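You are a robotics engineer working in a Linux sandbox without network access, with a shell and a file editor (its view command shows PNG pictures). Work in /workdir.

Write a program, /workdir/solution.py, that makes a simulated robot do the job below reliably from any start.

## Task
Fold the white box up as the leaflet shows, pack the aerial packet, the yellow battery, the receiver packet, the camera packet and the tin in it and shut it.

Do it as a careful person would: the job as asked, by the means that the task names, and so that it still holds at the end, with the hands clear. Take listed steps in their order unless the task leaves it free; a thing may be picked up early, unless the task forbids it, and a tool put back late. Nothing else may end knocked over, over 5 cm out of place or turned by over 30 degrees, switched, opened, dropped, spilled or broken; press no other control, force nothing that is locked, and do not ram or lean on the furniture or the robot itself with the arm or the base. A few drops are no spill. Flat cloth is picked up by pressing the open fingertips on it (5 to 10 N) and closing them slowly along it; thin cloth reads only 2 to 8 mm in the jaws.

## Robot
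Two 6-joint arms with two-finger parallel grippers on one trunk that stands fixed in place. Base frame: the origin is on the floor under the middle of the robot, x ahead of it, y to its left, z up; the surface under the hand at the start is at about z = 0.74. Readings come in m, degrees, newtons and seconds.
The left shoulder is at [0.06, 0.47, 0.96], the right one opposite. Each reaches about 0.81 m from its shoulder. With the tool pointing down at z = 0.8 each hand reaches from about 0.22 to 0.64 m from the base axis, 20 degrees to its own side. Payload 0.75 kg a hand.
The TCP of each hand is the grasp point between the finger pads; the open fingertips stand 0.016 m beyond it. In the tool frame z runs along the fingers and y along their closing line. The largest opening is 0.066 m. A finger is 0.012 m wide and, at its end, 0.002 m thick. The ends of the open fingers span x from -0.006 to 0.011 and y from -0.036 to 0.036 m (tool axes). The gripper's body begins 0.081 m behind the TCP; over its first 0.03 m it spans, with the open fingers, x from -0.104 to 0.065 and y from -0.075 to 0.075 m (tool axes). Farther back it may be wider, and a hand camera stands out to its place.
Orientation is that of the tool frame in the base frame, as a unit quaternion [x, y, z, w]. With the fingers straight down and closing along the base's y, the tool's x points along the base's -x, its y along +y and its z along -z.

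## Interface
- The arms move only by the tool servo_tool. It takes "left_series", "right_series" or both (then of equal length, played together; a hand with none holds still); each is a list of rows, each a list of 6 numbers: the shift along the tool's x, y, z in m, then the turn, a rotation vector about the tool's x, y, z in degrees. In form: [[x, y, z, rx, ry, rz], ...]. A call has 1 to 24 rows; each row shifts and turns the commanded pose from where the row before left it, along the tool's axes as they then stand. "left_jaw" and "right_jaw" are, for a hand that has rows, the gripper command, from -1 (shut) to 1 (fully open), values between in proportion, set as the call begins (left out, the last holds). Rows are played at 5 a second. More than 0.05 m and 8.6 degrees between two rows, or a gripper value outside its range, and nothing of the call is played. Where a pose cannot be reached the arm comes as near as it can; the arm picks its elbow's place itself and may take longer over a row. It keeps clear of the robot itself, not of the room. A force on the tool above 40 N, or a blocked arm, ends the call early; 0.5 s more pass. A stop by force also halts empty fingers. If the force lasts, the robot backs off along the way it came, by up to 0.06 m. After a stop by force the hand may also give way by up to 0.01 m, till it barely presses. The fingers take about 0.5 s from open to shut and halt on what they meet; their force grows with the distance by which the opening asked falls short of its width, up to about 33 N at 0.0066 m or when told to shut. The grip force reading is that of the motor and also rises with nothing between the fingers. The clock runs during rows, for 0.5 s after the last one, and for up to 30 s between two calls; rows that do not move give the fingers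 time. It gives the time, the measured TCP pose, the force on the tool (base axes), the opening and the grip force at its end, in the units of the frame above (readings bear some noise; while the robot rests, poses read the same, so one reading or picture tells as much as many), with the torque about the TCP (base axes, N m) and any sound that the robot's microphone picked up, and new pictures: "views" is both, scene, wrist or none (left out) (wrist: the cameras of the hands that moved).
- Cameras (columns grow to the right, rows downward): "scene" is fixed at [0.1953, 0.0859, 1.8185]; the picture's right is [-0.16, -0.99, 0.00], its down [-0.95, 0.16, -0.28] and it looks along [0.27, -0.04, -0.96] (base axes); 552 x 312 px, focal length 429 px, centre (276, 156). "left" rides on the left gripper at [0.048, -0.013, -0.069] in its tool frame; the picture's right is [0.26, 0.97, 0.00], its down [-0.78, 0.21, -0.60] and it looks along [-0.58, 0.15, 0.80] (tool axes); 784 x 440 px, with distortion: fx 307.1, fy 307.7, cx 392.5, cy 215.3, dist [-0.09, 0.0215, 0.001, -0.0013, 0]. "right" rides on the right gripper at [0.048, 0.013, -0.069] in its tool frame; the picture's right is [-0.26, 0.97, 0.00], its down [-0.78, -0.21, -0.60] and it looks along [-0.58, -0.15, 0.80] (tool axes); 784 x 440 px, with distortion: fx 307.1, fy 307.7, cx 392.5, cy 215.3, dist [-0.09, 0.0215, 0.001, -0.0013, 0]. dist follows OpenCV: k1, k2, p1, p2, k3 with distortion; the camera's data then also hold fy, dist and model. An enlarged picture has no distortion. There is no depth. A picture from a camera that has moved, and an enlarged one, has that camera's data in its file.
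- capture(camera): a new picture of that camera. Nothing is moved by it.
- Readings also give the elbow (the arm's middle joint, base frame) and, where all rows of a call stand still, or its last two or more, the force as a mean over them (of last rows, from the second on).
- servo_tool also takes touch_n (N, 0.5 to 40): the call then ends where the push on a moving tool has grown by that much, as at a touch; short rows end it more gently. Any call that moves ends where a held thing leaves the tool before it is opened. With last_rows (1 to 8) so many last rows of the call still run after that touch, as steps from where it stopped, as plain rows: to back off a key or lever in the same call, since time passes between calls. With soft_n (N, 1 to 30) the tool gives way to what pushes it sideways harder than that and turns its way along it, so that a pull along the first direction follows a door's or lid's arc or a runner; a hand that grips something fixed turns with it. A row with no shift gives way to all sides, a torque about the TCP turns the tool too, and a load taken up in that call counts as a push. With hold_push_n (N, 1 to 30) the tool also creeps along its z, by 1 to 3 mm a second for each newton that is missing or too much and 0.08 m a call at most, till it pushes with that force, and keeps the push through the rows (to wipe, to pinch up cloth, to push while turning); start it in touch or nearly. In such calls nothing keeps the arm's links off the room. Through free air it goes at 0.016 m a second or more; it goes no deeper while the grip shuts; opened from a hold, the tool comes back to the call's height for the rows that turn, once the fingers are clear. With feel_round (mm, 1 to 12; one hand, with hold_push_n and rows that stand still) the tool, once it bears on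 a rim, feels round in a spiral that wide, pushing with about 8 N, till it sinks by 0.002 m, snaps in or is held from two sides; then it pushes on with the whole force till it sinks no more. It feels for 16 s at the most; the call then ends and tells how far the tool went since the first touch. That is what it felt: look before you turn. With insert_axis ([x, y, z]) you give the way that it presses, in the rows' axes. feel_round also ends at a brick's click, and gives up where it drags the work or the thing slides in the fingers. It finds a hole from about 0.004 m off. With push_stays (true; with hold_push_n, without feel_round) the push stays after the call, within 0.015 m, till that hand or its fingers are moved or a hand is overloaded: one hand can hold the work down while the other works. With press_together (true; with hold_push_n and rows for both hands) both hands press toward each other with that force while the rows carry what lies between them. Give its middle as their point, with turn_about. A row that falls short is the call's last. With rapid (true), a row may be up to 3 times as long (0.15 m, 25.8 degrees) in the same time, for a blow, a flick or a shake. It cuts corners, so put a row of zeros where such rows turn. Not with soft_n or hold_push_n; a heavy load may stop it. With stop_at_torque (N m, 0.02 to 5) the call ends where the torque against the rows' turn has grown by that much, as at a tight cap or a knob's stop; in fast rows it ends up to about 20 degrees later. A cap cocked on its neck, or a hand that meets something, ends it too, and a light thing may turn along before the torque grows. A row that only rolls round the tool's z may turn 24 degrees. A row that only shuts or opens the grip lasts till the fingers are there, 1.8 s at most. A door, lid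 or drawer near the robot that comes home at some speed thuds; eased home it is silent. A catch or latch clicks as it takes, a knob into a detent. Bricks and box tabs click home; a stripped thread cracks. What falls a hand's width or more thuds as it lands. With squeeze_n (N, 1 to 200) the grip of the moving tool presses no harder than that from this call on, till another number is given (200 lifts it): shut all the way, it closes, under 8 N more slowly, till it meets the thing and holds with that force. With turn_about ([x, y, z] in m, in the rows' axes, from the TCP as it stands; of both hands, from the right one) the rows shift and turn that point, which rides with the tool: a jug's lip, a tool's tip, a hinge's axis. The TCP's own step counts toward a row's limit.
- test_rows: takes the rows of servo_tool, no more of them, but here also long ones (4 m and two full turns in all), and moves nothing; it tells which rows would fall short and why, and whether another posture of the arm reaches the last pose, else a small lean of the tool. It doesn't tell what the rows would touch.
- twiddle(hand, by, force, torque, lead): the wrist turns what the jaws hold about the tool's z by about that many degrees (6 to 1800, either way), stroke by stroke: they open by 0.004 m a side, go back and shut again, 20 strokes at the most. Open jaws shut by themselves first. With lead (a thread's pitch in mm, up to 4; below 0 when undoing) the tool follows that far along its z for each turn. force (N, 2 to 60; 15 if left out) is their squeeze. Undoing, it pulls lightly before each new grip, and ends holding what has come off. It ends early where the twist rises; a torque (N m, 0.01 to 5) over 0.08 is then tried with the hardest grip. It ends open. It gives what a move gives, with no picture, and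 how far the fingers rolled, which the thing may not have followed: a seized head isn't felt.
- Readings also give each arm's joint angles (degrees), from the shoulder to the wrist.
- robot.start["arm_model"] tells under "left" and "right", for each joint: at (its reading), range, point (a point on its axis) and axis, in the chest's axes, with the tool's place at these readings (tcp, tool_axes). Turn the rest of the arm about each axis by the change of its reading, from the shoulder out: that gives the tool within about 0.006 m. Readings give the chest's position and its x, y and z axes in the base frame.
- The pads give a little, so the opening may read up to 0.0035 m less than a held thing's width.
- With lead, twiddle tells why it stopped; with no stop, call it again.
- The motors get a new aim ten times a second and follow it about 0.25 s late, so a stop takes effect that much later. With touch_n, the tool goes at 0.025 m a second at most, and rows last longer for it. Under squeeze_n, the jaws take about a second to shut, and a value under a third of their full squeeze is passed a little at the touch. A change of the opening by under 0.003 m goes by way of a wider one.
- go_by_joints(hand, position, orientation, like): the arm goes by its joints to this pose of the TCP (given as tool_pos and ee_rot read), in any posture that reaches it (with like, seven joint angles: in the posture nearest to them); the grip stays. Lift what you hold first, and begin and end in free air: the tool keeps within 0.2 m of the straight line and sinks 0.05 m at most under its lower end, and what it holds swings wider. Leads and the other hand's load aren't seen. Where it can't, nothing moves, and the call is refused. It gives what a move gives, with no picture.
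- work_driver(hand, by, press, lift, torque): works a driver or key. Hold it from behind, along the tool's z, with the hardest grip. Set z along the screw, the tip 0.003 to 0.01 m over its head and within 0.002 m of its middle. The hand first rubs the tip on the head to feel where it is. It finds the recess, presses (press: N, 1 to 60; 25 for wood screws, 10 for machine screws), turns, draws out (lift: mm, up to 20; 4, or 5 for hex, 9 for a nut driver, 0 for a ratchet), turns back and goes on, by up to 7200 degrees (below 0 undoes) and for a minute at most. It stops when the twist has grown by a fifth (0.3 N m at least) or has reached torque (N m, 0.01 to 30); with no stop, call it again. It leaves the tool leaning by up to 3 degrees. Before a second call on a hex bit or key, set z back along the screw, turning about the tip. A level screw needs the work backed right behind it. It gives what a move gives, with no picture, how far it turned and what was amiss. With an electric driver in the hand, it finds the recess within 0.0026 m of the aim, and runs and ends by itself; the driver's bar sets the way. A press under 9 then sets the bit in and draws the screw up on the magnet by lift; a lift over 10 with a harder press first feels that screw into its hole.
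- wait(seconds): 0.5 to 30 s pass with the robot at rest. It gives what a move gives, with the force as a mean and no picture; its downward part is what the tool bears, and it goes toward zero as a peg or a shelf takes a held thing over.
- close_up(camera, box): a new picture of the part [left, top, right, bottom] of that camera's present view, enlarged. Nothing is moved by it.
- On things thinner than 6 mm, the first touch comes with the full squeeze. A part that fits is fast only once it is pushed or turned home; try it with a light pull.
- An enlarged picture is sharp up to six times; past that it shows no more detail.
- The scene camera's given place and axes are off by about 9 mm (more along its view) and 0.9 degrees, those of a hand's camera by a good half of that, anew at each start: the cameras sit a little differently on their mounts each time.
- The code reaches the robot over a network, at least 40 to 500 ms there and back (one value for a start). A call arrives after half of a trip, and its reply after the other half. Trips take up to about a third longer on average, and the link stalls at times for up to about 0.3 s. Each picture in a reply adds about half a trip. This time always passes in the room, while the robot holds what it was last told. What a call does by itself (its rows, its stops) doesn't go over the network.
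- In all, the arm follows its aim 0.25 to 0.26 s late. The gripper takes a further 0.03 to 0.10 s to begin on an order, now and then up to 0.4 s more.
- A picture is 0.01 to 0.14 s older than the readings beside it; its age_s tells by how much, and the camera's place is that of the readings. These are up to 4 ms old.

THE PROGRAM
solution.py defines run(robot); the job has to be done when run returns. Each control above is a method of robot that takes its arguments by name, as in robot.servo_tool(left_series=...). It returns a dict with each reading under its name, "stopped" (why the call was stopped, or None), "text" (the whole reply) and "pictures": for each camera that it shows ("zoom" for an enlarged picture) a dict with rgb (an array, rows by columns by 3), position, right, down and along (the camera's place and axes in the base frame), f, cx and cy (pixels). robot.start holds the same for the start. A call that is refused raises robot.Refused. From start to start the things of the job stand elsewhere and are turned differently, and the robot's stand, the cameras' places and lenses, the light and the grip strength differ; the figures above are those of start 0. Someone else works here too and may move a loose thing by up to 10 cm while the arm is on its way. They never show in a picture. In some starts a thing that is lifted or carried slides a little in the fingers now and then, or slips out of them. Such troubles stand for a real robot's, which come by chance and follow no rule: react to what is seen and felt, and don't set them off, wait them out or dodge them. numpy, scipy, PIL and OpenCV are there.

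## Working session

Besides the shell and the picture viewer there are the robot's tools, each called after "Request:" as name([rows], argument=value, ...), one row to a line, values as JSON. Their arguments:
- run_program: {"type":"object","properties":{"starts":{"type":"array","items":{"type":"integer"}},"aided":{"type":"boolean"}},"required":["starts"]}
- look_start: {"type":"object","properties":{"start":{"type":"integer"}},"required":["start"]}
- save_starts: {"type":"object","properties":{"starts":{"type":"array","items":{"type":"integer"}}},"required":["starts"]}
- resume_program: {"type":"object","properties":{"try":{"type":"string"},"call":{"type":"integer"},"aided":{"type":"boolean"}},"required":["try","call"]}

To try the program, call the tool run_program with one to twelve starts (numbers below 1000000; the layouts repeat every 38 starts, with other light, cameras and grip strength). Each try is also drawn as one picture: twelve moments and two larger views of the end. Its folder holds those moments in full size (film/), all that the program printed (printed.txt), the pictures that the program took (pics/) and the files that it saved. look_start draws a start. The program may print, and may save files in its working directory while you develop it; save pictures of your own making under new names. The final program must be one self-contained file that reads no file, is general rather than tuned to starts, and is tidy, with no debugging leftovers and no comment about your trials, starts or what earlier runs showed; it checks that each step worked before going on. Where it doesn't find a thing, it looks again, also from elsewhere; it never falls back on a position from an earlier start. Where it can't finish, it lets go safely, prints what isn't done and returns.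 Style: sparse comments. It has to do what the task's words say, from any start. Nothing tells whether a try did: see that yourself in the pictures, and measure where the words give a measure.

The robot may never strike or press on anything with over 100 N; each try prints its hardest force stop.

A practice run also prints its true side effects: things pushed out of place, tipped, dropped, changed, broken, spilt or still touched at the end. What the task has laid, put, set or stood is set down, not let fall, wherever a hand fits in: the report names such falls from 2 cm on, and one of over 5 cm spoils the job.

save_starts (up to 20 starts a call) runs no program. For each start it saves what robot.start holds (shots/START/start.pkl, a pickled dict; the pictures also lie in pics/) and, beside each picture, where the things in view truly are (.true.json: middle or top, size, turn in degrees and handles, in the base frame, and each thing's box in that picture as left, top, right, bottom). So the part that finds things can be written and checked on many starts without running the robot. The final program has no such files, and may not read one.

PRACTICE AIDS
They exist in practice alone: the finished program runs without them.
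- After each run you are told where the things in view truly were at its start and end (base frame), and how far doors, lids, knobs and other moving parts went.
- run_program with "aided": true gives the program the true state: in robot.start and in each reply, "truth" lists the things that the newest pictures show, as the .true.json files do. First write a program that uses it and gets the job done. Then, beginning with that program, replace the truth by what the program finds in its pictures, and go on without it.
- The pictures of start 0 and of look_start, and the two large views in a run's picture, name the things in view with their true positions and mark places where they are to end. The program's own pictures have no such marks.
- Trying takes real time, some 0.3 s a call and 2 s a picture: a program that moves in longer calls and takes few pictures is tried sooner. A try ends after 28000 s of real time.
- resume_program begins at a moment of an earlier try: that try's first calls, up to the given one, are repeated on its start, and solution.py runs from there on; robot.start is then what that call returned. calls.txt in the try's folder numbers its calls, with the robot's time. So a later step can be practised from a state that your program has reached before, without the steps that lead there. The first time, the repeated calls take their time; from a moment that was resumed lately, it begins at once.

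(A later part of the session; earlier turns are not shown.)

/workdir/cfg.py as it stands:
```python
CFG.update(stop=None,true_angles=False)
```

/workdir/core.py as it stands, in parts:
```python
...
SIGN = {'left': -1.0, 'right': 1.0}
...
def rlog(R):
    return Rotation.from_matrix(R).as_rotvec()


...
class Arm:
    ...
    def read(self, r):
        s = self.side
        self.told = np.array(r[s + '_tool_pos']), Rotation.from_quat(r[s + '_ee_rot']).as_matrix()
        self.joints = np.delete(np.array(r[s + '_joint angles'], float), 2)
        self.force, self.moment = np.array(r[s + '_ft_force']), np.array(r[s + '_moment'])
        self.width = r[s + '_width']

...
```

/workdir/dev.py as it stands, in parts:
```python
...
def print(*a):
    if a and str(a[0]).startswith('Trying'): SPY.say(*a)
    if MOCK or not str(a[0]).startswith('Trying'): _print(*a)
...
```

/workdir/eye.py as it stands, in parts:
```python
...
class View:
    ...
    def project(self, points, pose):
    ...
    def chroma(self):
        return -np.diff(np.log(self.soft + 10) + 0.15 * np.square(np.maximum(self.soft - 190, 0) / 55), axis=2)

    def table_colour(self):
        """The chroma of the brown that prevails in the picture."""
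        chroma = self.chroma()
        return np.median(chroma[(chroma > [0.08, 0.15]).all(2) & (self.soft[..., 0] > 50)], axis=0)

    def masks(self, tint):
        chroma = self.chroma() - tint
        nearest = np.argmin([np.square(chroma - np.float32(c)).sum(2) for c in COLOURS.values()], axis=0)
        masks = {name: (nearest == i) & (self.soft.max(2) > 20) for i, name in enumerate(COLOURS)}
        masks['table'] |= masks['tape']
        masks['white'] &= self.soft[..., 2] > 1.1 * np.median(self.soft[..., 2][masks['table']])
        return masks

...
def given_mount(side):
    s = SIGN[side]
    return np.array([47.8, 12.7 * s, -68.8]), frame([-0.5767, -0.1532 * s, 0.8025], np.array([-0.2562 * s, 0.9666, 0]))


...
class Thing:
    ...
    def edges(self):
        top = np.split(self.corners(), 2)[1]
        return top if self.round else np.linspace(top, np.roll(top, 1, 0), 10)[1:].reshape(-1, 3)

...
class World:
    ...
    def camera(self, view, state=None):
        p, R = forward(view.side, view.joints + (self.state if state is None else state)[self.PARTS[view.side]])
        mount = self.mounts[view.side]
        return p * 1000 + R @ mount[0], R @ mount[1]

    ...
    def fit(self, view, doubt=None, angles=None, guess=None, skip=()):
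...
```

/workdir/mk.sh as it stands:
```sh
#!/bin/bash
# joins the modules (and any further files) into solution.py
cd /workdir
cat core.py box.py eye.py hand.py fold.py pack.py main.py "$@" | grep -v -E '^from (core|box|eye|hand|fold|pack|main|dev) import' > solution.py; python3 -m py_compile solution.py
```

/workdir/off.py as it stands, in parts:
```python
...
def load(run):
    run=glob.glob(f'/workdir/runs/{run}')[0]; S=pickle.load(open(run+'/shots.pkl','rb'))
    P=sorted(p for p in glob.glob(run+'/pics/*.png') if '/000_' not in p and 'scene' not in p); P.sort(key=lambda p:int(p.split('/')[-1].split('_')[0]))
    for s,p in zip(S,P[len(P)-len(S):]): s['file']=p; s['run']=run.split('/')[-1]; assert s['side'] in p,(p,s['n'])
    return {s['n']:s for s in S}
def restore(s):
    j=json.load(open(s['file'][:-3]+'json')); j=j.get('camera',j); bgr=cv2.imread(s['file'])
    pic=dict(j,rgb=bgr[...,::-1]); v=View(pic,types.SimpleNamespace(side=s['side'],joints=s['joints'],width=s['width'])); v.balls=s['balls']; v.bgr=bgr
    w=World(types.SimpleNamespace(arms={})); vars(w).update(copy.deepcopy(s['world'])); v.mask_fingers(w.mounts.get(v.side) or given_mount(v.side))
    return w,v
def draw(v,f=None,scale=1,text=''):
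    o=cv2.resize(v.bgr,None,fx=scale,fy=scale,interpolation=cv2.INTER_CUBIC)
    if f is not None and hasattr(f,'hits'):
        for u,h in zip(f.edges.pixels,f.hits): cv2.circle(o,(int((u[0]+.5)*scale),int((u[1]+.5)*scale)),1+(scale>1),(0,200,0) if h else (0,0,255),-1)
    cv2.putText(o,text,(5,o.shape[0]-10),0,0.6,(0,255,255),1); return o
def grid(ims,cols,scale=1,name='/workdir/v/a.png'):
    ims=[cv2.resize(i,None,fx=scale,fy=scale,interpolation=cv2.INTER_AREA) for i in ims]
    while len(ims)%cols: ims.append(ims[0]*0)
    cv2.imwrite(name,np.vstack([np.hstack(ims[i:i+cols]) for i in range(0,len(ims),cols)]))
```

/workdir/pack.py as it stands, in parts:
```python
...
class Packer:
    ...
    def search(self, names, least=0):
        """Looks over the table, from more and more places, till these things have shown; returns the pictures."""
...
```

View /workdir/runs/070_start114/film.png

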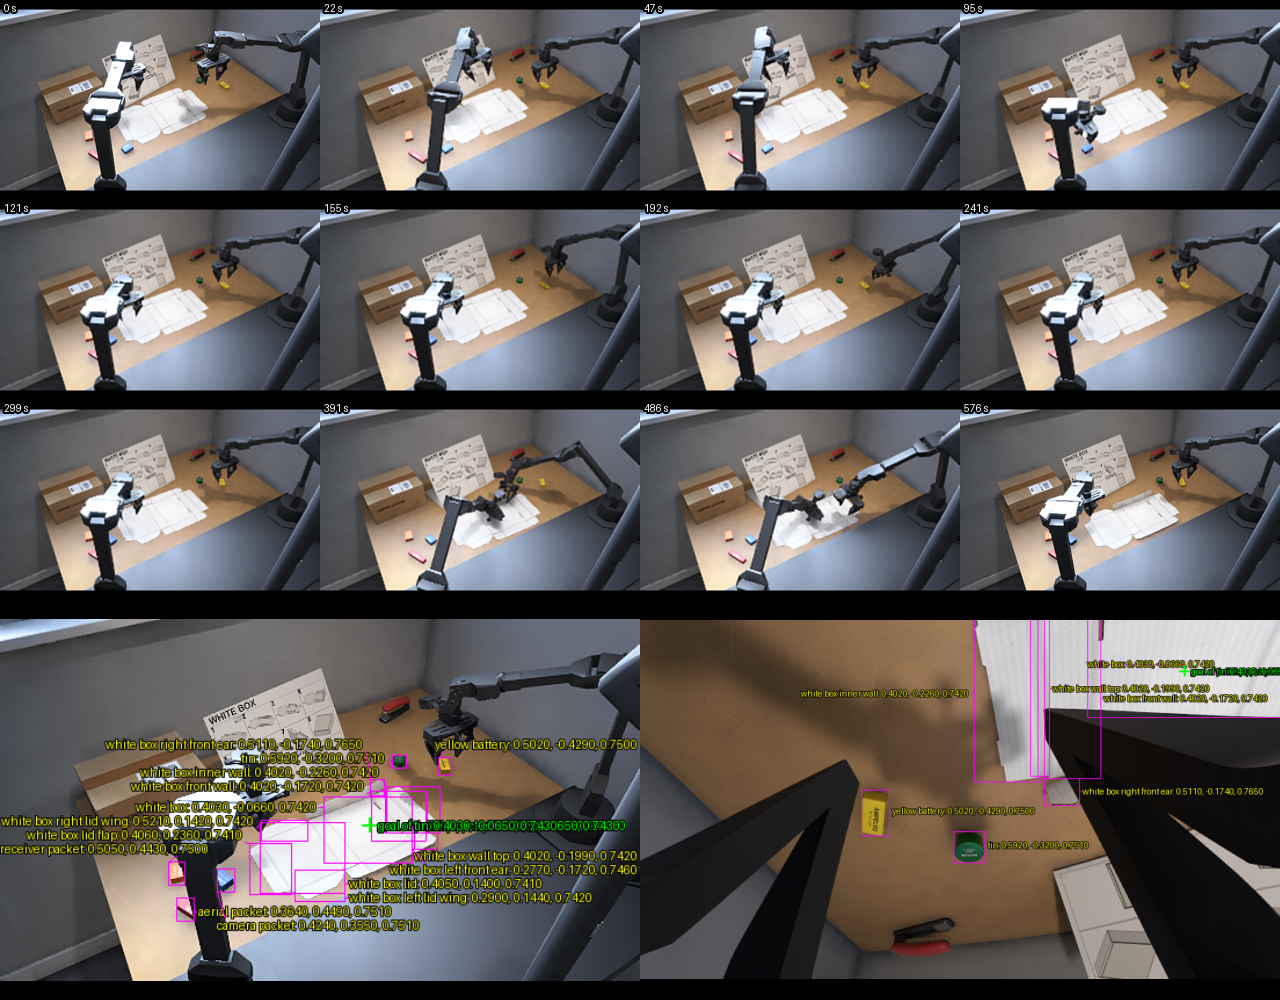

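```bash
cd /workdir; ls runs/070_start114/pics/*.png | tail -14 | xargs -n1 basename | tr '\n' ' '; python3 - <<'E'
from off import *
P=sorted(glob.glob('runs/070_start114/pics/*.png'))[-12:]
ims=[]
for p in P:
    i=cv2.imread(p); cv2.putText(i,p.split('/')[-1],(5,430),0,0.8,(0,255,255),2); ims.append(i)
grid(ims,3,0.6)
E
sed -n 296,392p eye.py; cat runs/070_start114/pics/000_right.json; head -5 runs/070_start114/calls.txt
```

```text
285_right.png 302_right.png 338_right.png 344_right.png 361_right.png 371_right.png 382_right.png 398_right.png 409_right.png 419_right.png 436_right.png 445_right.png 454_right.png 462_right.png             if scale in (None, 1):
                moves = np.array([np.r_[p - self.pose[0], rlog(R @ self.pose[1].T)]
                                  for p, R in map(place, x[:n] + np.eye(n) * 0.01)]).T / 0.01
            self.edges = edges = Edges(view, self.pose, self.angles, balls, skip)
            if len(edges.points) < 8:
                return
            J = edges.jacobian(moves, self.free)
            if scale is None:
                miss = ((view.project(edges.points, guess) - edges.pixels) * edges.normals).sum(1)
                x += solve(J, miss, np.full(len(J), 0.002), prior, x)[0]
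                continue
            spread = np.sqrt(((J @ before) * J).sum(1))
            loose = np.hypot(np.minimum(scale * spread, 20 if guess is None else 10 * scale), 1.5)
            miss, found = edges.measure(loose)
            step = np.zeros(len(x))
            for _ in range(4):
                step, after = solve(J, miss, 0.3 * found / ((0.45 * loose) ** 2 + (miss - J @ step) ** 2), prior, x)
            x += step
            self.angles.update({k: angles[k] + v for k, v in zip(self.free, x[n:])})
        self.hits = found & (abs(miss - J @ step) < 1.5)
        self.share, self.count = self.hits.mean(), self.hits.sum()
        self.good = self.share > 0.3 and self.count > 10
        self.change, self.cover = x[:n], after[:n, :n]


def behind(points, eye, balls):
    """Which points lie behind one of the balls, seen from the eye."""
    sight, centres = points - eye, balls[:, :3] - eye
    t = np.clip(sight @ centres.T / np.square(sight).sum(1)[:, None], 0, 1)
    return (np.linalg.norm(t[..., None] * sight[:, None] - centres, axis=2) < balls[:, 3]).any(1)


CELL = 4
GRID = np.array([[(x, y, TABLE * 1000) for y in range(-700, 700, CELL)] for x in range(0, 900, CELL)])
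WITHIN = (abs(GRID[..., 0] - 400) < 180) & (abs(GRID[..., 1]) < 280)


def from_above(view, pose, mask):
    """A mask of the picture, laid on the table."""
    pixels = view.project(GRID, pose)
    return view.sample(mask, pixels) & view.shows(pixels) & ((GRID - pose[0]) @ pose[1][:, 2] > 0)


def outlines(angles):
    """Each panel's corners in the box frame."""
    frames = {name: panel_frame(name, angles) for name in NAMES}
    return {name: np.array([(x, y, CARD / 2) for x, y in PANELS[name][3]]) @ R.T + p for name, (R, p) in frames.items()}


def border_points(angles, count):
    """So many points along each side of each panel."""
    return np.vstack([np.linspace(shape, np.roll(shape, 1, 0), count).reshape(-1, 3)
                      for shape in outlines(angles).values()])


def match_outline(white, brown, shapes, eye, centre, yaws):
    """The place and turn at which the shapes, seen from the eye, part white from brown best."""
    best, half = (-np.inf, None), 90
    signed = white.astype(np.float32) - brown
    for yaw in yaws:
        mask = np.zeros((2 * half + 1,) * 2, np.float32)
        for shape in shapes:
            corners = shape @ rz(yaw).T + centre
            corners = eye + (corners - eye) * ((centre[2] - eye[2]) / (corners[:, 2] - eye[2]))[:, None]
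            cv2.fillPoly(mask, [np.round((corners - centre)[:, 1::-1] / CELL + half).astype(np.int32)], 1)
        score = cv2.filter2D(signed, -1, mask - cv2.GaussianBlur(mask, (0, 0), 4), borderType=cv2.BORDER_CONSTANT)
        score -= cv2.filter2D(brown.astype(np.float32), -1, 0.05 * mask, borderType=cv2.BORDER_CONSTANT)
        i = np.unravel_index(np.where(WITHIN, score, -np.inf).argmax(), score.shape)
        best = max(best, (score[i], np.r_[GRID[i][:2], yaw]), key=lambda c: c[0])
    return best[1]


# ---------------------------------------------------------------- the things and the props

SIZES = {'aerial packet': (96, 24, 22), 'yellow battery': (64, 30, 21), 'receiver packet': (54, 38, 20),
         'camera packet': (48, 36, 22), 'tin': (43, 43, 22)}
BEARINGS = np.array([(cos(a), sin(a)) for a in range(0, 360, 15)])


class Thing:
    """One of the things to pack: its middle (mm, base frame), the turn of its length, and its size as it lies."""

    def __init__(self, name, centre, yaw, size):
        self.name, self.centre, self.yaw, self.size = name, np.array(centre, float), yaw, np.array(size, float)
        self.round = name == 'tin' and size[0] == size[1]

    def corners(self):
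        flat = BEARINGS if self.round else [(1, 1), (-1, 1), (-1, -1), (1, -1)]
        return np.array([(x, y, z) for z in (-1, 1) for x, y in flat]) * self.size / 2 @ rz(self.yaw).T + self.centre

    def edges(self):
        top = np.split(self.corners(), 2)[1]
        return top if self.round else np.linspace(top, np.roll(top, 1, 0), 10)[1:].reshape(-1, 3)

    def covers(self, point):
        return (abs((point - self.centre) @ rz(self.yaw))[:2] < self.size[:2] / 2).all()

{"position": [0.2218, -0.0898, 1.1295], "right": [0.2538, 0.9672, -0.0095], "down": [0.7792, -0.1986, 0.5944], "along": [0.5731, -0.1582, -0.804], "f": 307.1, "cx": 392.5, "cy": 215.3, "fy": 307.7, "dist": [-0.09, 0.0215, 0.001, -0.0013, 0], "model": "radial", "age_s": 0.02}1 1.2 s servo_tool
2 2.5 s go_by_joints
3 4.0 s go_by_joints
4 5.2 s wait
5 5.2 s capture
```

View /workdir/v/a.png

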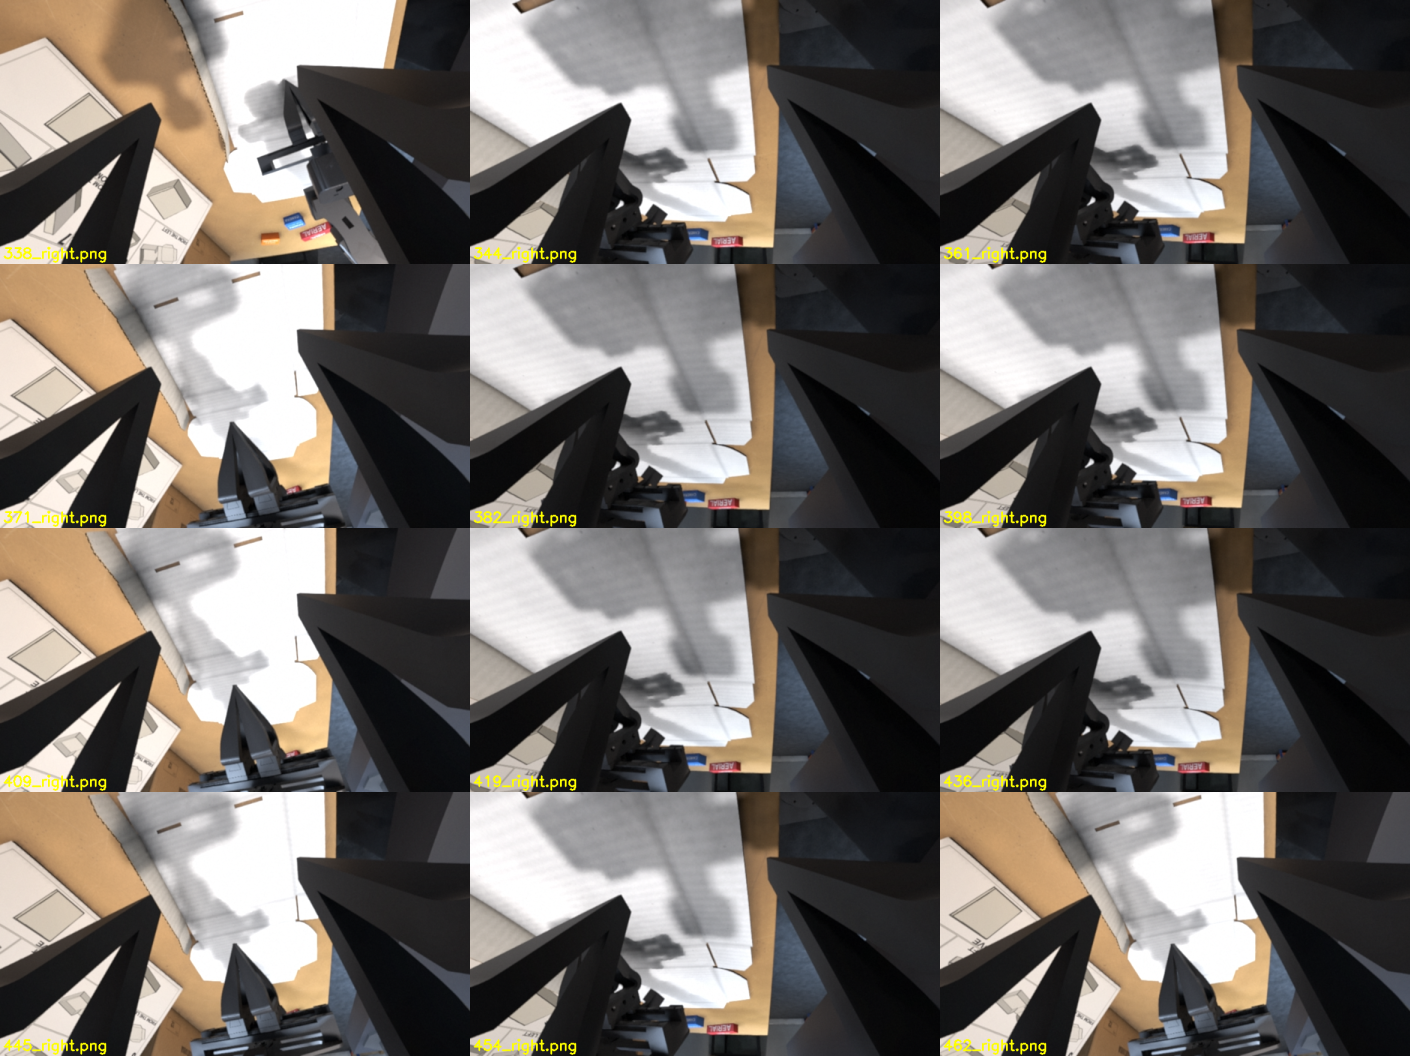

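```bash
cd /workdir; echo "CFG.update(stop=3,true_angles=False,verbose=2)" > cfg.py; ./mk.sh dev.py; sed -n 262,298p eye.py
```

```text
        slope = (blue[:, 2:-4] - blue[:, 4:-2]) / (blue[:, :-6] + blue[:, 6:])
        edge = (outer - brown[:, :-6] > 0.2) & (v[:, 5:-1, 0] > 40)
        edge &= (blue[:, :-6] > 45) & (blue[:, :-6] > 1.25 * blue[:, 5:-1])
        edge |= (self.points[:, 2:] > 30) & (blue[:, :-6] > 80) & (blue[:, :-6] > 2.2 * blue[:, 4:-2])
        near = np.exp(-0.125 * (np.arange(-reach, reach + 1) / loose[:, None]) ** 2)
        miss, score = peak(np.where(edge & (near > 0.5), np.minimum(slope, 0.25), 0) * near, slope)
        return miss, score > 0.05

    def support(self, loose=2.5):
        """How well the picture bears these edges out; here a sharp step of any kind counts for something."""
        if len(self.points) < 8:
            return 0
        miss, found = self.measure(np.full(len(self.points), loose))
        v = np.log(self.view.profiles(self.pixels, self.normals, 5)[..., 2] + 12)
        step = (abs(v[:, 2:] - v[:, :-2]) * np.exp(-0.5 * (np.arange(-4, 5) / loose) ** 2)).max(1)
        sharp = np.clip((step - 0.08) / 0.15, 0, 1) * (self.points[:, 2] > 8)
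        return (np.maximum(found * np.exp(-0.5 * (miss / loose) ** 2), 0.7 * sharp) - 0.3).sum()


class Fit:
    """Fits the box's edges to a picture.

    place(x) is the camera's pose in the box frame after a change x of some unknowns, whose covariance is cover;
    doubt gives the spread of each crease angle that is to be found as well; guess is a camera pose to begin from."""

    def __init__(self, view, place, cover, angles, doubt, balls, guess=None, skip=()):
        self.angles, self.free = dict(angles), list(doubt)
        n = len(cover)
        before = np.diag(np.r_[np.zeros(n), np.square([doubt[k] for k in self.free])])
        before[:n, :n] = cover
        prior, x = np.linalg.inv(before), np.zeros(len(before))
        self.share, self.count, self.good = 0, 0, False
        for scale in (() if guess is None else (None,) * 3) + (1, 1, 0.7, 0.5, 0.3, 0.2, 0.1, 0.05, 0, 0):
            self.pose = place(x[:n])
            if scale in (None, 1):
                moves = np.array([np.r_[p - self.pose[0], rlog(R @ self.pose[1].T)]
                                  for p, R in map(place, x[:n] + np.eye(n) * 0.01)]).T / 0.01
```

Request:
run_program(starts=[114], aided=true)

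```text
start 114: the program ran to its end; ended at 615 s after 463 calls; force stops 0; side effects: none; picture: runs/071_start114/film.png
truly, at the start (base frame, m): white box middle [0.462, -0.034, 0.741], turned -1.0 degrees; aerial packet middle [0.364, 0.449, 0.751], turned 26.0 degrees; white box inside top [0.463, -0.032, 0.743], turned -1.0 degrees; yellow battery middle [0.47, -0.42, 0.75], turned 4.0 degrees; receiver packet middle [0.505, 0.443, 0.75], turned 167.0 degrees; camera packet middle [0.335, 0.306, 0.751], turned -78.0 degrees; tin middle [0.592, -0.32, 0.751], turned -103.0 degrees; white box left lid wing middle [0.35, 0.177, 0.741], turned to 0.0 degrees (shut 90.0, open 0.0); white box left front ear middle [0.336, -0.14, 0.741], turned to -0.0 degrees (shut 90.0, open 0.0); white box lid flap middle [0.466, 0.268, 0.741], turned to 0.0 degrees (shut 90.0, open 0.0); white box left side middle [0.337, -0.032, 0.741], turned to 0.0 degrees (shut 90.0, open 0.0); white box lid middle [0.465, 0.172, 0.741], turned to 0.0 degrees (shut 90.0, open 0.0); white box left back ear middle [0.338, 0.073, 0.741], turned to 0.0 degrees (shut 90.0, open 0.0); white box back wall middle [0.464, 0.072, 0.741], turned to -0.0 degrees (shut 90.0, open 0.0); white box front wall middle [0.461, -0.14, 0.741], turned to -0.0 degrees (shut 90.0, open 0.0); white box wall top middle [0.461, -0.167, 0.741], turned to -0.0 degrees (shut 90.0, open 0.0)
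truly, at the end (base frame, m): white box middle [0.405, -0.065, 0.741], turned 0.0 degrees; aerial packet middle [0.364, 0.449, 0.751], turned 26.0 degrees; white box inside top [0.405, -0.063, 0.743], turned 0.0 degrees; yellow battery middle [0.504, -0.428, 0.75], turned -28.0 degrees; receiver packet middle [0.505, 0.443, 0.75], turned 167.0 degrees; camera packet middle [0.424, 0.354, 0.751], turned 17.0 degrees; tin middle [0.592, -0.32, 0.751], turned -103.0 degrees; white box lid flap middle [0.406, 0.238, 0.742], turned to 0.0 degrees (shut 90.0, open 0.0); white box inner wall middle [0.405, -0.225, 0.742], turned to 0.0 degrees (shut 90.0, open 0.0); white box wall top middle [0.405, -0.198, 0.742], turned to -0.0 degrees (shut 90.0, open 0.0); white box front wall middle [0.405, -0.17, 0.742], turned to 0.1 degrees (shut 90.0, open 0.0); white box left front ear middle [0.28, -0.172, 0.747], turned to -0.0 degrees (shut 90.0, open 0.0); white box lid middle [0.406, 0.142, 0.742], turned to -0.0 degrees (shut 90.0, open 0.0); white box left lid wing middle [0.29, 0.145, 0.742], turned to 0.0 degrees (shut 90.0, open 0.0); white box right front ear middle [0.514, -0.172, 0.765], turned to -12.6 degrees (shut 90.0, open 0.0); white box right lid wing middle [0.521, 0.145, 0.742], turned to 0.1 degrees (shut 90.0, open 0.0)
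truly, parts that move: white box left lid wing turns from 90 (shut) to 0 (open) degrees: 0 at the start, 0 to 0.1 on the way, 0 at the end; white box left front ear turns from 90 (shut) to 0 (open) degrees: -0 at the start, -0 to -0 on the way, -0 at the end; white box lid flap turns from 90 (shut) to 0 (open) degrees: 0 at the start, -0.1 to 0 on the way, 0 at the end; white box left side turns from 90 (shut) to 0 (open) degrees: 0 at the start, 0 to 31.1 on the way, 12.3 at the end; white box lid turns from 90 (shut) to 0 (open) degrees: 0 at the start, -0.2 to 0 on the way, -0 at the end; white box left back ear turns from 90 (shut) to 0 (open) degrees: 0 at the start, 0 to 0.1 on the way, 0.1 at the end; white box back wall turns from 90 (shut) to 0 (open) degrees: -0 at the start, -0 to 0.2 on the way, 0 at the end; white box front wall turns from 90 (shut) to 0 (open) degrees: -0 at the start, -0.1 to 0.3 on the way, 0.1 at the end
 342   TRACK FAILED
 379   TRACK FAILED
 416   TRACK FAILED
 450   TRACK FAILED
 460 FAILED Trouble('it would not stay') ensure:2166 < sides:2182 < run:2413
```

```bash
cd /workdir; grep -v -E '^ *[0-9]+      ?[lr] \[' runs/071_start114/log.txt | cut -c1-150 | awk '$1<70 || $1>235' | head -150
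```

```text
   0 == find the blank and the things t=0
   5 shot r calibrate/find_box/wide_view true 
   5   fit 0.70 234
   5   fit 0.41 135
   5   accept 0.70 234 place [463.  -28.6  -0.8] err [1.  5.4 0.2] 
   8 shot r insist/attempt/calibrate true 
   8   fit 0.73 62
   8   accept 0.73 62 place [462.5 -29.   -0.6] err [0.5 5.  0.4] 
  11 shot r insist/attempt/calibrate true 
  11   fit 0.83 40
  11   accept 0.83 40 place [462.3 -29.5  -0.5] err [0.3 4.5 0.5] 
  14 shot r insist/attempt/calibrate true 
  14   fit 0.83 38
  14   accept 0.83 38 place [461.9 -29.1  -0.3] err [-0.1  4.9  0.7] 
  14   fit 0.70 234
  14   accept 0.70 234 place [462.7 -28.3  -0.7] err [0.7 5.7 0.3] 
  14   fit 0.73 62
  14   accept 0.73 62 place [462.3 -28.8  -0.6] err [0.3 5.2 0.4] 
  14   fit 0.83 40
  14   accept 0.83 40 place [462.1 -29.3  -0.5] err [0.1 4.7 0.5] 
  14   fit 0.83 38
  14   accept 0.83 38 place [461.6 -28.9  -0.2] err [-0.4  5.1  0.8] 
  19 shot l calibrate/find_box/wide_view true 
  19   fit 0.80 238
  19   accept 0.80 238 place [455.8 -34.1  -2.1] err [-6.2 -0.1 -1.1] 
  22 shot l insist/attempt/calibrate true 
  22   fit 0.74 185
  22   accept 0.74 185 place [456.2 -32.8  -1.1] err [-5.8  1.2 -0.1] 
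  25 shot l insist/attempt/calibrate true 
  25   fit 0.67 147
  25   accept 0.67 147 place [456.6 -32.7  -0.9] err [-5.4  1.3  0.1] 
  28 shot l insist/attempt/calibrate true 
  28   fit 0.80 168
  28   accept 0.80 168 place [456.  -32.4  -0.9] err [-6.   1.6  0.1] 
  28   fit 0.80 238
  28   accept 0.80 238 place [462.8 -30.2  -0.4] err [0.8 3.8 0.6] 
  28   fit 0.74 185
  28   accept 0.74 185 place [461.7 -29.2  -0.3] err [-0.3  4.8  0.7] 
  28   fit 0.67 147
  28   accept 0.67 147 place [461.6 -29.2  -0.2] err [-0.4  4.8  0.8] 
  28   fit 0.80 168
  28   accept 0.80 168 place [461.2 -28.7  -0.2] err [-0.8  5.3  0.8] 
  32 shot l attempt/look/wide_view true 
  32   things aer [357 454]26 e[-7 5]-0 | rec [498 449]168 e[-7 6]1 | cam [329 311]104 e[-6 5]2
  36 shot r attempt/look/wide_view true 
  36   things 
  40 shot l attempt/look/wide_view true 
  40   things aer [358 456]26 e[-6 7]0 | cam [330 313]102 e[-5 7]-0
  44 shot r attempt/look/wide_view true 
  44   things 
  48 shot l attempt/look/wide_view true 
  48   things rec [499 449]166 e[-6 6]-1 | tin [591 -313]149 e[-1 7]72
  52 shot r attempt/look/wide_view true 
  52   things yel [470 -414]4 e[0 6]-0
  52 == make room for the folding t=64
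  53 CK stage t=80
  57 shot l transfer/prepare/close_look true 
  57   things cam [331 309]104 e[-4 3]2
  65   lower None miss [0 -0 -1] F [-3 1 3] w66 at [332 306 763]
  67   lifted cam 0.04 ['36.0'] [462. -34.  -1.]
  68   carried cam 0.04 ['47.0'] [462. -34.  -1.]
 243 shot r slide/locate/top_view true 
 243   fit 0.75 91
 243   accept 0.75 91 place [401.6 -62.5   0.2] err [-0.4  4.5  0.2] 
 243 locate [401.6 -62.5   0.2]
 248 hold l [-0 22 6] down 16 [-6 9 24]
 252 shot r fold_side/fold/look true 
 252   fit 0.00 0
 252   fit 1.00 27
 252   fit 1.00 27
 252   fit 1.00 27
 252   fit 1.00 27
 252   accept 1.00 27 place [402.2 -62.4   0.1] err [-0.8  6.6  0.1] FS=0(0)
 268 pry far side (14, 20) True turned 21 push 6 give 2 FS=20
 271 shot r fold_side/fold/look true FS=4
 271   fit 0.00 0
 271   fit 0.90 28
 271   fit 0.90 28
 271   fit 0.87 27
 271   fit 0.87 27
 271   accept 0.90 28 place [401.2 -62.4  -1. ] err [0.2 9.6 1. ] FS=2(4)
 285 pry far side (16, 20) True turned 21 push 8 give 2 FS=24
 288 shot r fold_side/fold/look true FS=7
 288   fit 0.00 0
 288   fit 0.97 29
 288   fit 0.97 29
 288   fit 0.97 29
 288   fit 0.97 29
 288   accept 0.97 29 place [399.9 -62.3  -1.7] err [-0.1 10.7  0.3] FS=4(7)
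 303 pry far side (10, 20) True turned 24 push 4 give 7 FS=30
 315 bear far side 144.8 [5 6] FS=145 FFE=-23 FBE=-23
 320 shot r survey/<genexpr>/top_view true FS=87 FFE=-13 FBE=-13
 320   fit 0.93 25
 320   fit 0.89 54
 320   fit 0.89 54
 320   fit 0.78 50
 320   fit 0.84 49
 320   accept 0.89 54 place [399.1 -67.7  -2.1] err [0.1 5.3 0.9] FS=87(87) FBE=-14(-13) FFE=-13(-13)
 320 survey FS=87(87) FBE=-14(-13) FFE=-13(-13) 
 321 CK ensure t=426
 322 hold l [-1 23 6] down 21 [1 -4 23]
 326 shot r fold_side/fold/look true FS=87 FBE=-13
 326   fit 0.00 0
 326   fit 1.00 12
 326   fit 1.00 12
 326   fit 1.00 12
 326   fit 1.00 13
 326   accept 1.00 13 place [399.6 -69.1  -2.2] err [0.6 3.9 0.8] NS=-2(0)
 339 pry near side (14, 20) True turned 22 push 13 give 1 NS=22 FS=87 FBE=-13
 342 shot r fold_side/fold/look true NS=5 FS=87 FBE=-13
 342   fit 0.00 0
 342   fit 1.00 10
 342   fit 1.00 10
 342   fit 1.00 10
 342   fit 1.00 10
 342   TRACK FAILED
 342 Trying again: the box is not where it was
 349 REFUSED go_by_joints it found no way there; nothing moved
 352 shot r survey/<genexpr>/top_view true NS=5 FS=87 FFE=-13 FBE=-13
 352   fit 0.87 83
 352   fit 0.89 97
 352   fit 0.89 97
 352   fit 0.89 97
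 352   accept 0.89 97 place [400.3 -64.8  -1. ] err [-0.7  5.2 -0. ] NS=5(5) NBE=0(0) NFE=0
 352 survey NS=5(5) NBE=0(0) NFE=0 
 353 REFUSED go_by_joints it found no way there; nothing moved
 359 hold l [1 22 7] down 18 [-3 2 26]
 363 shot r fold_side/fold/look true NS=5 FS=87 FBE=-13
 363   fit 0.00 0
 363   fit 1.00 12
 363   fit 1.00 12
 363   fit 1.00 12
 363   fit 1.00 12
 363   accept 1.00 12 place [401.9 -66.8  -1.1] err [-0.1  4.2 -0.1] NS=8(5)
 376 pry near side (14, 20) True turned 21 push 13 give 1 NS=26 FS=87 FBE=-13
 379 shot r fold_side/fold/look true NS=8 FS=87 FBE=-13
 379   fit 0.00 0
 379   fit 1.00 9
 379   fit 1.00 9
 379   fit 1.00 9
 379   fit 0.00 0
 379   TRACK FAILED
 379 Trying again: the box is not where it was
 386 REFUSED go_by_joints it found no way there; nothing moved
 389 shot r survey/<genexpr>/top_view true NS=8 FS=87 FFE=-13 FBE=-13
 389   fit 0.91 89
 389   fit 0.92 103
 389   fit 0.92 103
 389   fit 0.92 103
 389   accept 0.92 103 place [403.5 -64.3  -0.4] err [-0.5  4.7  0.6] NS=7(8) NBE=0(0) NFE=0
```

```bash
cd /workdir; grep -E 'things|transfer' runs/071_start114/log.txt | cut -c1-170 | awk '$1>60 && $1<240' | head -50; sed -n 248,262p eye.py
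```

```text
  79 shot l <genexpr>/transfer/close_look true 
  79   things rec [498 449]168 e[-7 6]1 | cam [418 360]17 e[-6 6]0
  79 transfer camera packet True [-44 388 11]
  83 shot r transfer/prepare/close_look true 
  83   things 
  86 shot r transfer/prepare/close_look true 
  86   things 
  89   things 
  93   things aer [357 454]26 e[-7 5]-0 | rec [498 449]168 e[-7 6]1 | cam [418 360]18 e[-6 6]1
  97   things 
 101   things aer [358 456]26 e[-6 7]-0 | cam [419 361]18 e[-5 7]1
 105   things yel [470 -415]4 e[0 5]-0
 108 shot r transfer/prepare/close_look true 
 108   things 
 111 shot r transfer/prepare/close_look true 
 111   things 
 114   things 
 118   things aer [357 454]26 e[-7 5]-0 | rec [498 449]168 e[-7 6]1 | cam [417 360]18 e[-7 6]1
 122   things 
 126   things aer [358 456]26 e[-6 7]0 | cam [419 362]19 e[-5 8]2
 130   things yel [470 -414]4 e[-0 6]-0
 133 shot r transfer/prepare/close_look true 
 133   things 
 136 shot r transfer/prepare/close_look true 
 136   things 
 139   things 
 143   things aer [357 454]26 e[-7 5]-0 | rec [498 449]167 e[-7 6]-0 | cam [418 360]18 e[-6 6]1
 147   things 
 151   things aer [358 455]26 e[-6 6]0 | cam [419 362]18 e[-5 8]1
 155   things yel [470 -414]4 e[-0 6]-0
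 158 shot r transfer/prepare/close_look true 
 158   things 
 161 shot r transfer/prepare/close_look true 
 161   things 
 164   things 
 168   things aer [357 454]26 e[-7 5]0 | rec [497 449]167 e[-8 6]-0 | cam [417 360]18 e[-7 6]1
 172   things 
 176   things aer [359 456]26 e[-5 7]0 | cam [420 362]18 e[-4 8]1
 180   things yel [470 -414]4 e[-0 6]-0
 202 shot r <genexpr>/transfer/close_look true 
 202   things 
 205 shot r <genexpr>/transfer/close_look true 
 205   things 
 208   things 
 212   things aer [358 454]26 e[-6 5]0 | rec [498 449]168 e[-7 6]1 | cam [418 360]18 e[-6 6]1
 216   things 
 220   things aer [358 455]26 e[-6 6]-0 | cam [419 361]18 e[-5 7]1
 224   things yel [503 -420]153 e[-1 8]1
 224 transfer yellow battery True [44 -392 10]
        J = [np.c_[-self.slopes, np.cross(self.slopes, self.points - self.pose[0])] @ moves]
        for name in names:
            R, p = self.frames[NAMES.index(name)]
            axis, pivot = R @ np.cross(PANELS[name][2], Z), R @ [*PANELS[name][1], CARD / 2] + p
            shifts = (np.cross(axis, self.points - pivot) * self.slopes).sum(1) * among(self.owner, [name])
            J.append(np.radians(shifts)[:, None])
        return np.hstack(J)

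    def measure(self, loose):
        """How far across each edge white card meets brown or, on top of the box, a dark gap; and whether it does."""
        reach = int(2.2 * loose.max()) + 1
        v = self.view.profiles(self.pixels, self.normals, reach + 3) + 6
        blue, brown = v[..., 2], np.log(v[..., 0] / v[..., 2])
        outer = np.maximum(brown[:, 6:], brown[:, 5:-1])
        slope = (blue[:, 2:-4] - blue[:, 4:-2]) / (blue[:, :-6] + blue[:, 6:])
```

```bash
cd /workdir; python3 - <<'E'
from off import *
S=load('071_start114'); ims=[]
for n in (326,342,379):
    w,v=restore(S[n]); f=w.fit(v,{'near side':3}); o=draw(v,f,1,f'{n} {f.count}'); o[v.open==0]//=2
    o[v.open==0,2]+=60; ims.append(o)
    print(n,np.round(f.edges.points[:,:2]).tolist(), w.mounts['right'][0]-given_mount('right')[0], np.degrees(rlog(w.mounts['right'][1]@given_mount('right')[1].T)))
S2=load('069_start76')
n=[k for k,s in S2.items() if s['caller'][0]=='fold_side'][-1]
w,v=restore(S2[n]); f=w.fit(v,{'near side':3}); o=draw(v,f,1,f'76: {n} {f.count}'); o[v.open==0]//=2; o[v.open==0,2]+=60; ims.append(o)
for n in (36,83):
    w,v=restore(S[n]); m=v.masks(w.tints[v.side]); o=v.bgr.copy(); o[m['yellow battery']]=(255,0,255); o[m['tin']]=(255,255,0); ims.append(o)
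    print(n,'tint',np.round(w.tints['right'],2).tolist(),np.round(w.tints['left'],2).tolist(),'this view',np.round(v.table_colour(),2).tolist())
    for t in S[n]['truth']:
        if t['name'] in('yellow battery','tin'):
            u=v.project(np.array(t['centre'])*1000+[0,-6,10],w.camera(v)); c=v.chroma()[int(u[1])-6:int(u[1])+7,int(u[0])-6:int(u[0])+7].reshape(-1,2)
            print('  ',t['name'],u,np.round(np.median(c,0)-w.tints['right'],2).tolist(),v.soft[int(u[1]),int(u[0])])
grid(ims,2,0.85)
E
python3 - <<'E'
import glob,re,collections
C=collections.defaultdict(list)
for r in sorted(glob.glob('/workdir/runs/06[2369]_*/log.txt')):
    L=open(r).read().split('\n')
    for i,l in enumerate(L):
        if '/look' in l and 'shot' in l and 'accept' in L[i+1]:
            m=re.search(r'accept (\S+) (\d+).*\] *(\w*)',L[i+1]); C[l.split()[3]+' '+m.group(3)].append(int(m.group(2)))
for k,v in C.items(): v.sort(); print(k,len(v),v[:8],v[len(v)//2])
E
```

```text
326 [[-150.0, -49.0], [-150.0, -44.0], [-150.0, -39.0], [-150.0, -34.0], [-150.0, -30.0], [-150.0, -25.0], [-150.0, -20.0], [-150.0, -15.0], [-42.0, -78.0], [-42.0, -73.0], [-49.0, -73.0], [-56.0, -73.0], [-38.0, -75.0]] [-10.8   2.   10.3] [-0.  -0.1 -0.2]
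342 [[-149.0, -44.0], [-149.0, -39.0], [-149.0, -34.0], [-149.0, -30.0], [-149.0, -25.0], [-149.0, -20.0], [-149.0, -15.0], [-42.0, -73.0], [-38.0, -75.0]] [-10.8   2.   10.3] [-0.  -0.1 -0.2]
379 [[-149.0, -44.0], [-149.0, -39.0], [-149.0, -34.0], [-149.0, -30.0], [-149.0, -25.0], [-149.0, -20.0], [-149.0, -15.0], [-42.0, -73.0], [-38.0, -75.0]] [-10.8   2.   10.3] [-0.  -0.1 -0.2]
36 tint [0.23000000417232513, 0.3199999928474426] [0.2199999988079071, 0.3100000023841858] this view [0.23000000417232513, 0.30000001192092896]
   yellow battery [360.4 172.8] [-0.07999999821186066, 0.6499999761581421] [180.  153.2  50.8]
   tin [448.6 234.8] [-0.9800000190734863, 0.05999999865889549] [ 48.5 144.3  93.2]
83 tint [0.23000000417232513, 0.3199999928474426] [0.2199999988079071, 0.3100000023841858] this view [0.23999999463558197, 0.3100000023841858]
   yellow battery [399.4 128. ] [-0.07999999821186066, 0.5] [220.7 190.5  73.2]
   tin [543.5 247.8] [-1.1399999856948853, 0.07000000029802322] [ 49.4 146.6  94.2]
fold_side/fold/look FS 104 [120, 121, 122, 122, 122, 122, 123, 123] 132
fold_side/fold/look NS 128 [76, 79, 89, 120, 125, 125, 125, 126] 140
attempt/fold_ear/look  192 [57, 59, 61, 62, 64, 67, 71, 73] 120
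stand_up/get_under/look front 133 [41, 42, 43, 43, 43, 43, 43, 43] 45
fold_wing/fold/look FW 110 [53, 53, 54, 56, 56, 56, 56, 57] 72
fold_wing/fold/look NW 112 [42, 46, 46, 47, 48, 48, 49, 49] 61
fold_flap/fold/look flap 139 [37, 38, 38, 38, 38, 38, 38, 39] 41
attempt/lift/look  45 [44, 46, 46, 46, 46, 47, 47, 47] 49
```

View /workdir/v/a.png

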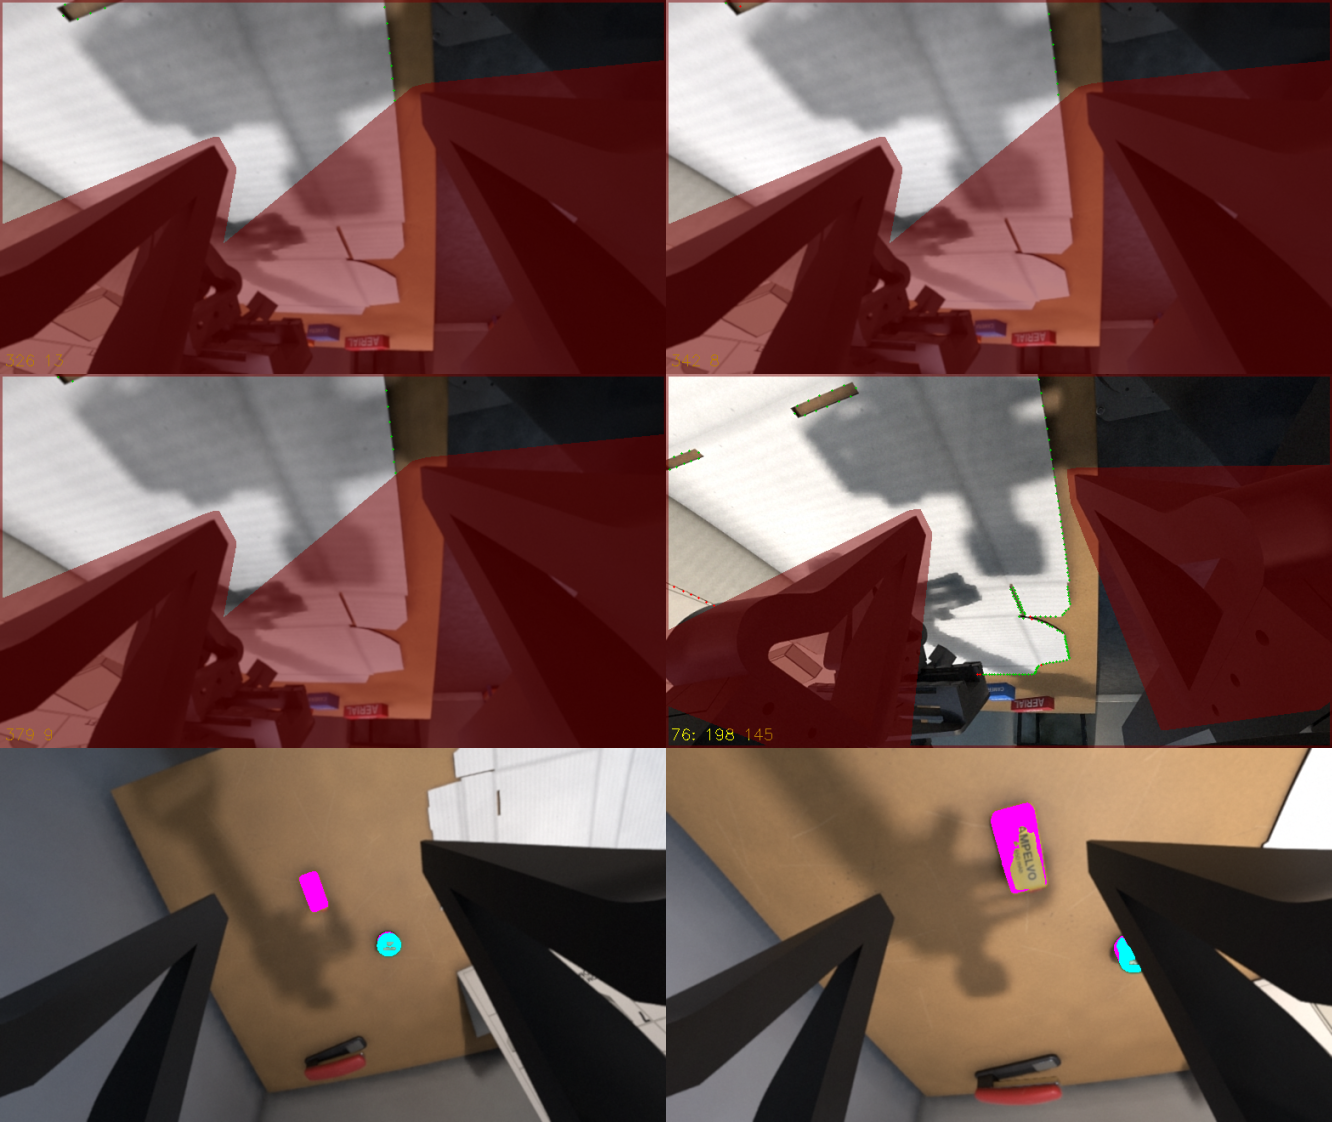

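```bash
cd /workdir; python3 - <<'E'
from off import *
import eye
for f in sorted(glob.glob('shots/*/start.pkl'))[:40:5]:
    r=pickle.load(open(f,'rb')); out=[]
    for s in SIGN:
        R=Rotation.from_quat(r[s+'_ee_rot']).as_matrix(); p=r['pictures'][s]
        out.append((1000*R.T@(np.array(p['position'])-r[s+'_tool_pos'])-given_mount(s)[0]).round(1).tolist()+[round(p['f'])])
    print(f,out)
rows=[]
for run in sorted(glob.glob('runs/06[2369]_*'))+['runs/071_start114']:
    try: S=pickle.load(open(run+'/shots.pkl','rb'))
    except Exception as e: continue
    m=S[-1]['world']['mounts']; c=S[-1]['world']['clearest']
    for s in m: rows.append((run[5:],s,*(m[s][0]-given_mount(s)[0]),np.degrees(np.linalg.norm(rlog(m[s][1]@given_mount(s)[1].T))),c[s]))
A=np.array([r[2:] for r in rows]); print(len(A),'mean',A.mean(0),'sd',A.std(0),'min',A.min(0),'max',A.max(0))
for r in sorted(rows,key=lambda r:r[2]-r[4])[:6]: print(r[:2],np.array(r[2:]))
E
```

```text
shots/0/start.pkl [[-0.1, -0.2, -0.2, 307], [-0.9, 0.6, -0.1, 307]]
shots/13/start.pkl [[0.2, -0.2, -0.0, 307], [1.0, -0.1, -0.1, 307]]
shots/18/start.pkl [[0.0, -0.2, 0.1, 307], [-0.3, -1.2, -0.1, 307]]
shots/22/start.pkl [[0.3, 0.3, -0.1, 307], [1.5, -0.6, 0.2, 307]]
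shots/27/start.pkl [[-0.1, 0.2, -0.2, 307], [1.2, 0.2, -0.2, 307]]
shots/31/start.pkl [[-0.3, 0.2, 0.1, 307], [0.8, 1.0, -0.0, 307]]
shots/36/start.pkl [[-0.6, -0.1, -0.2, 307], [-1.0, 0.6, -0.0, 307]]
shots/7/start.pkl [[-0.5, 0.0, -0.3, 307], [-1.4, -0.0, -0.0, 307]]
98 mean [-0.3  0.3 -1.3  0.3 48. ] sd [4.4 2.9 5.3 0.2 0.1] min [-11.6  -7.4 -12.7   0.   47. ] max [10.   7.9 10.3  0.9 48. ]
('071_start114', 'right') [-10.8   2.   10.3   0.2  48. ]
('063_start4', 'left') [-8.3 -0.4  7.8  0.2 48. ]
('062_start23', 'right') [-6.9 -1.9  8.6  0.1 47. ]
('069_start102', 'right') [-9.7 -1.1  4.9  0.3 48. ]
('062_start19', 'right') [-11.6   0.5   2.8   0.3  48. ]
('066_start71', 'left') [-3.8  0.8  9.7  0.1 48. ]
```

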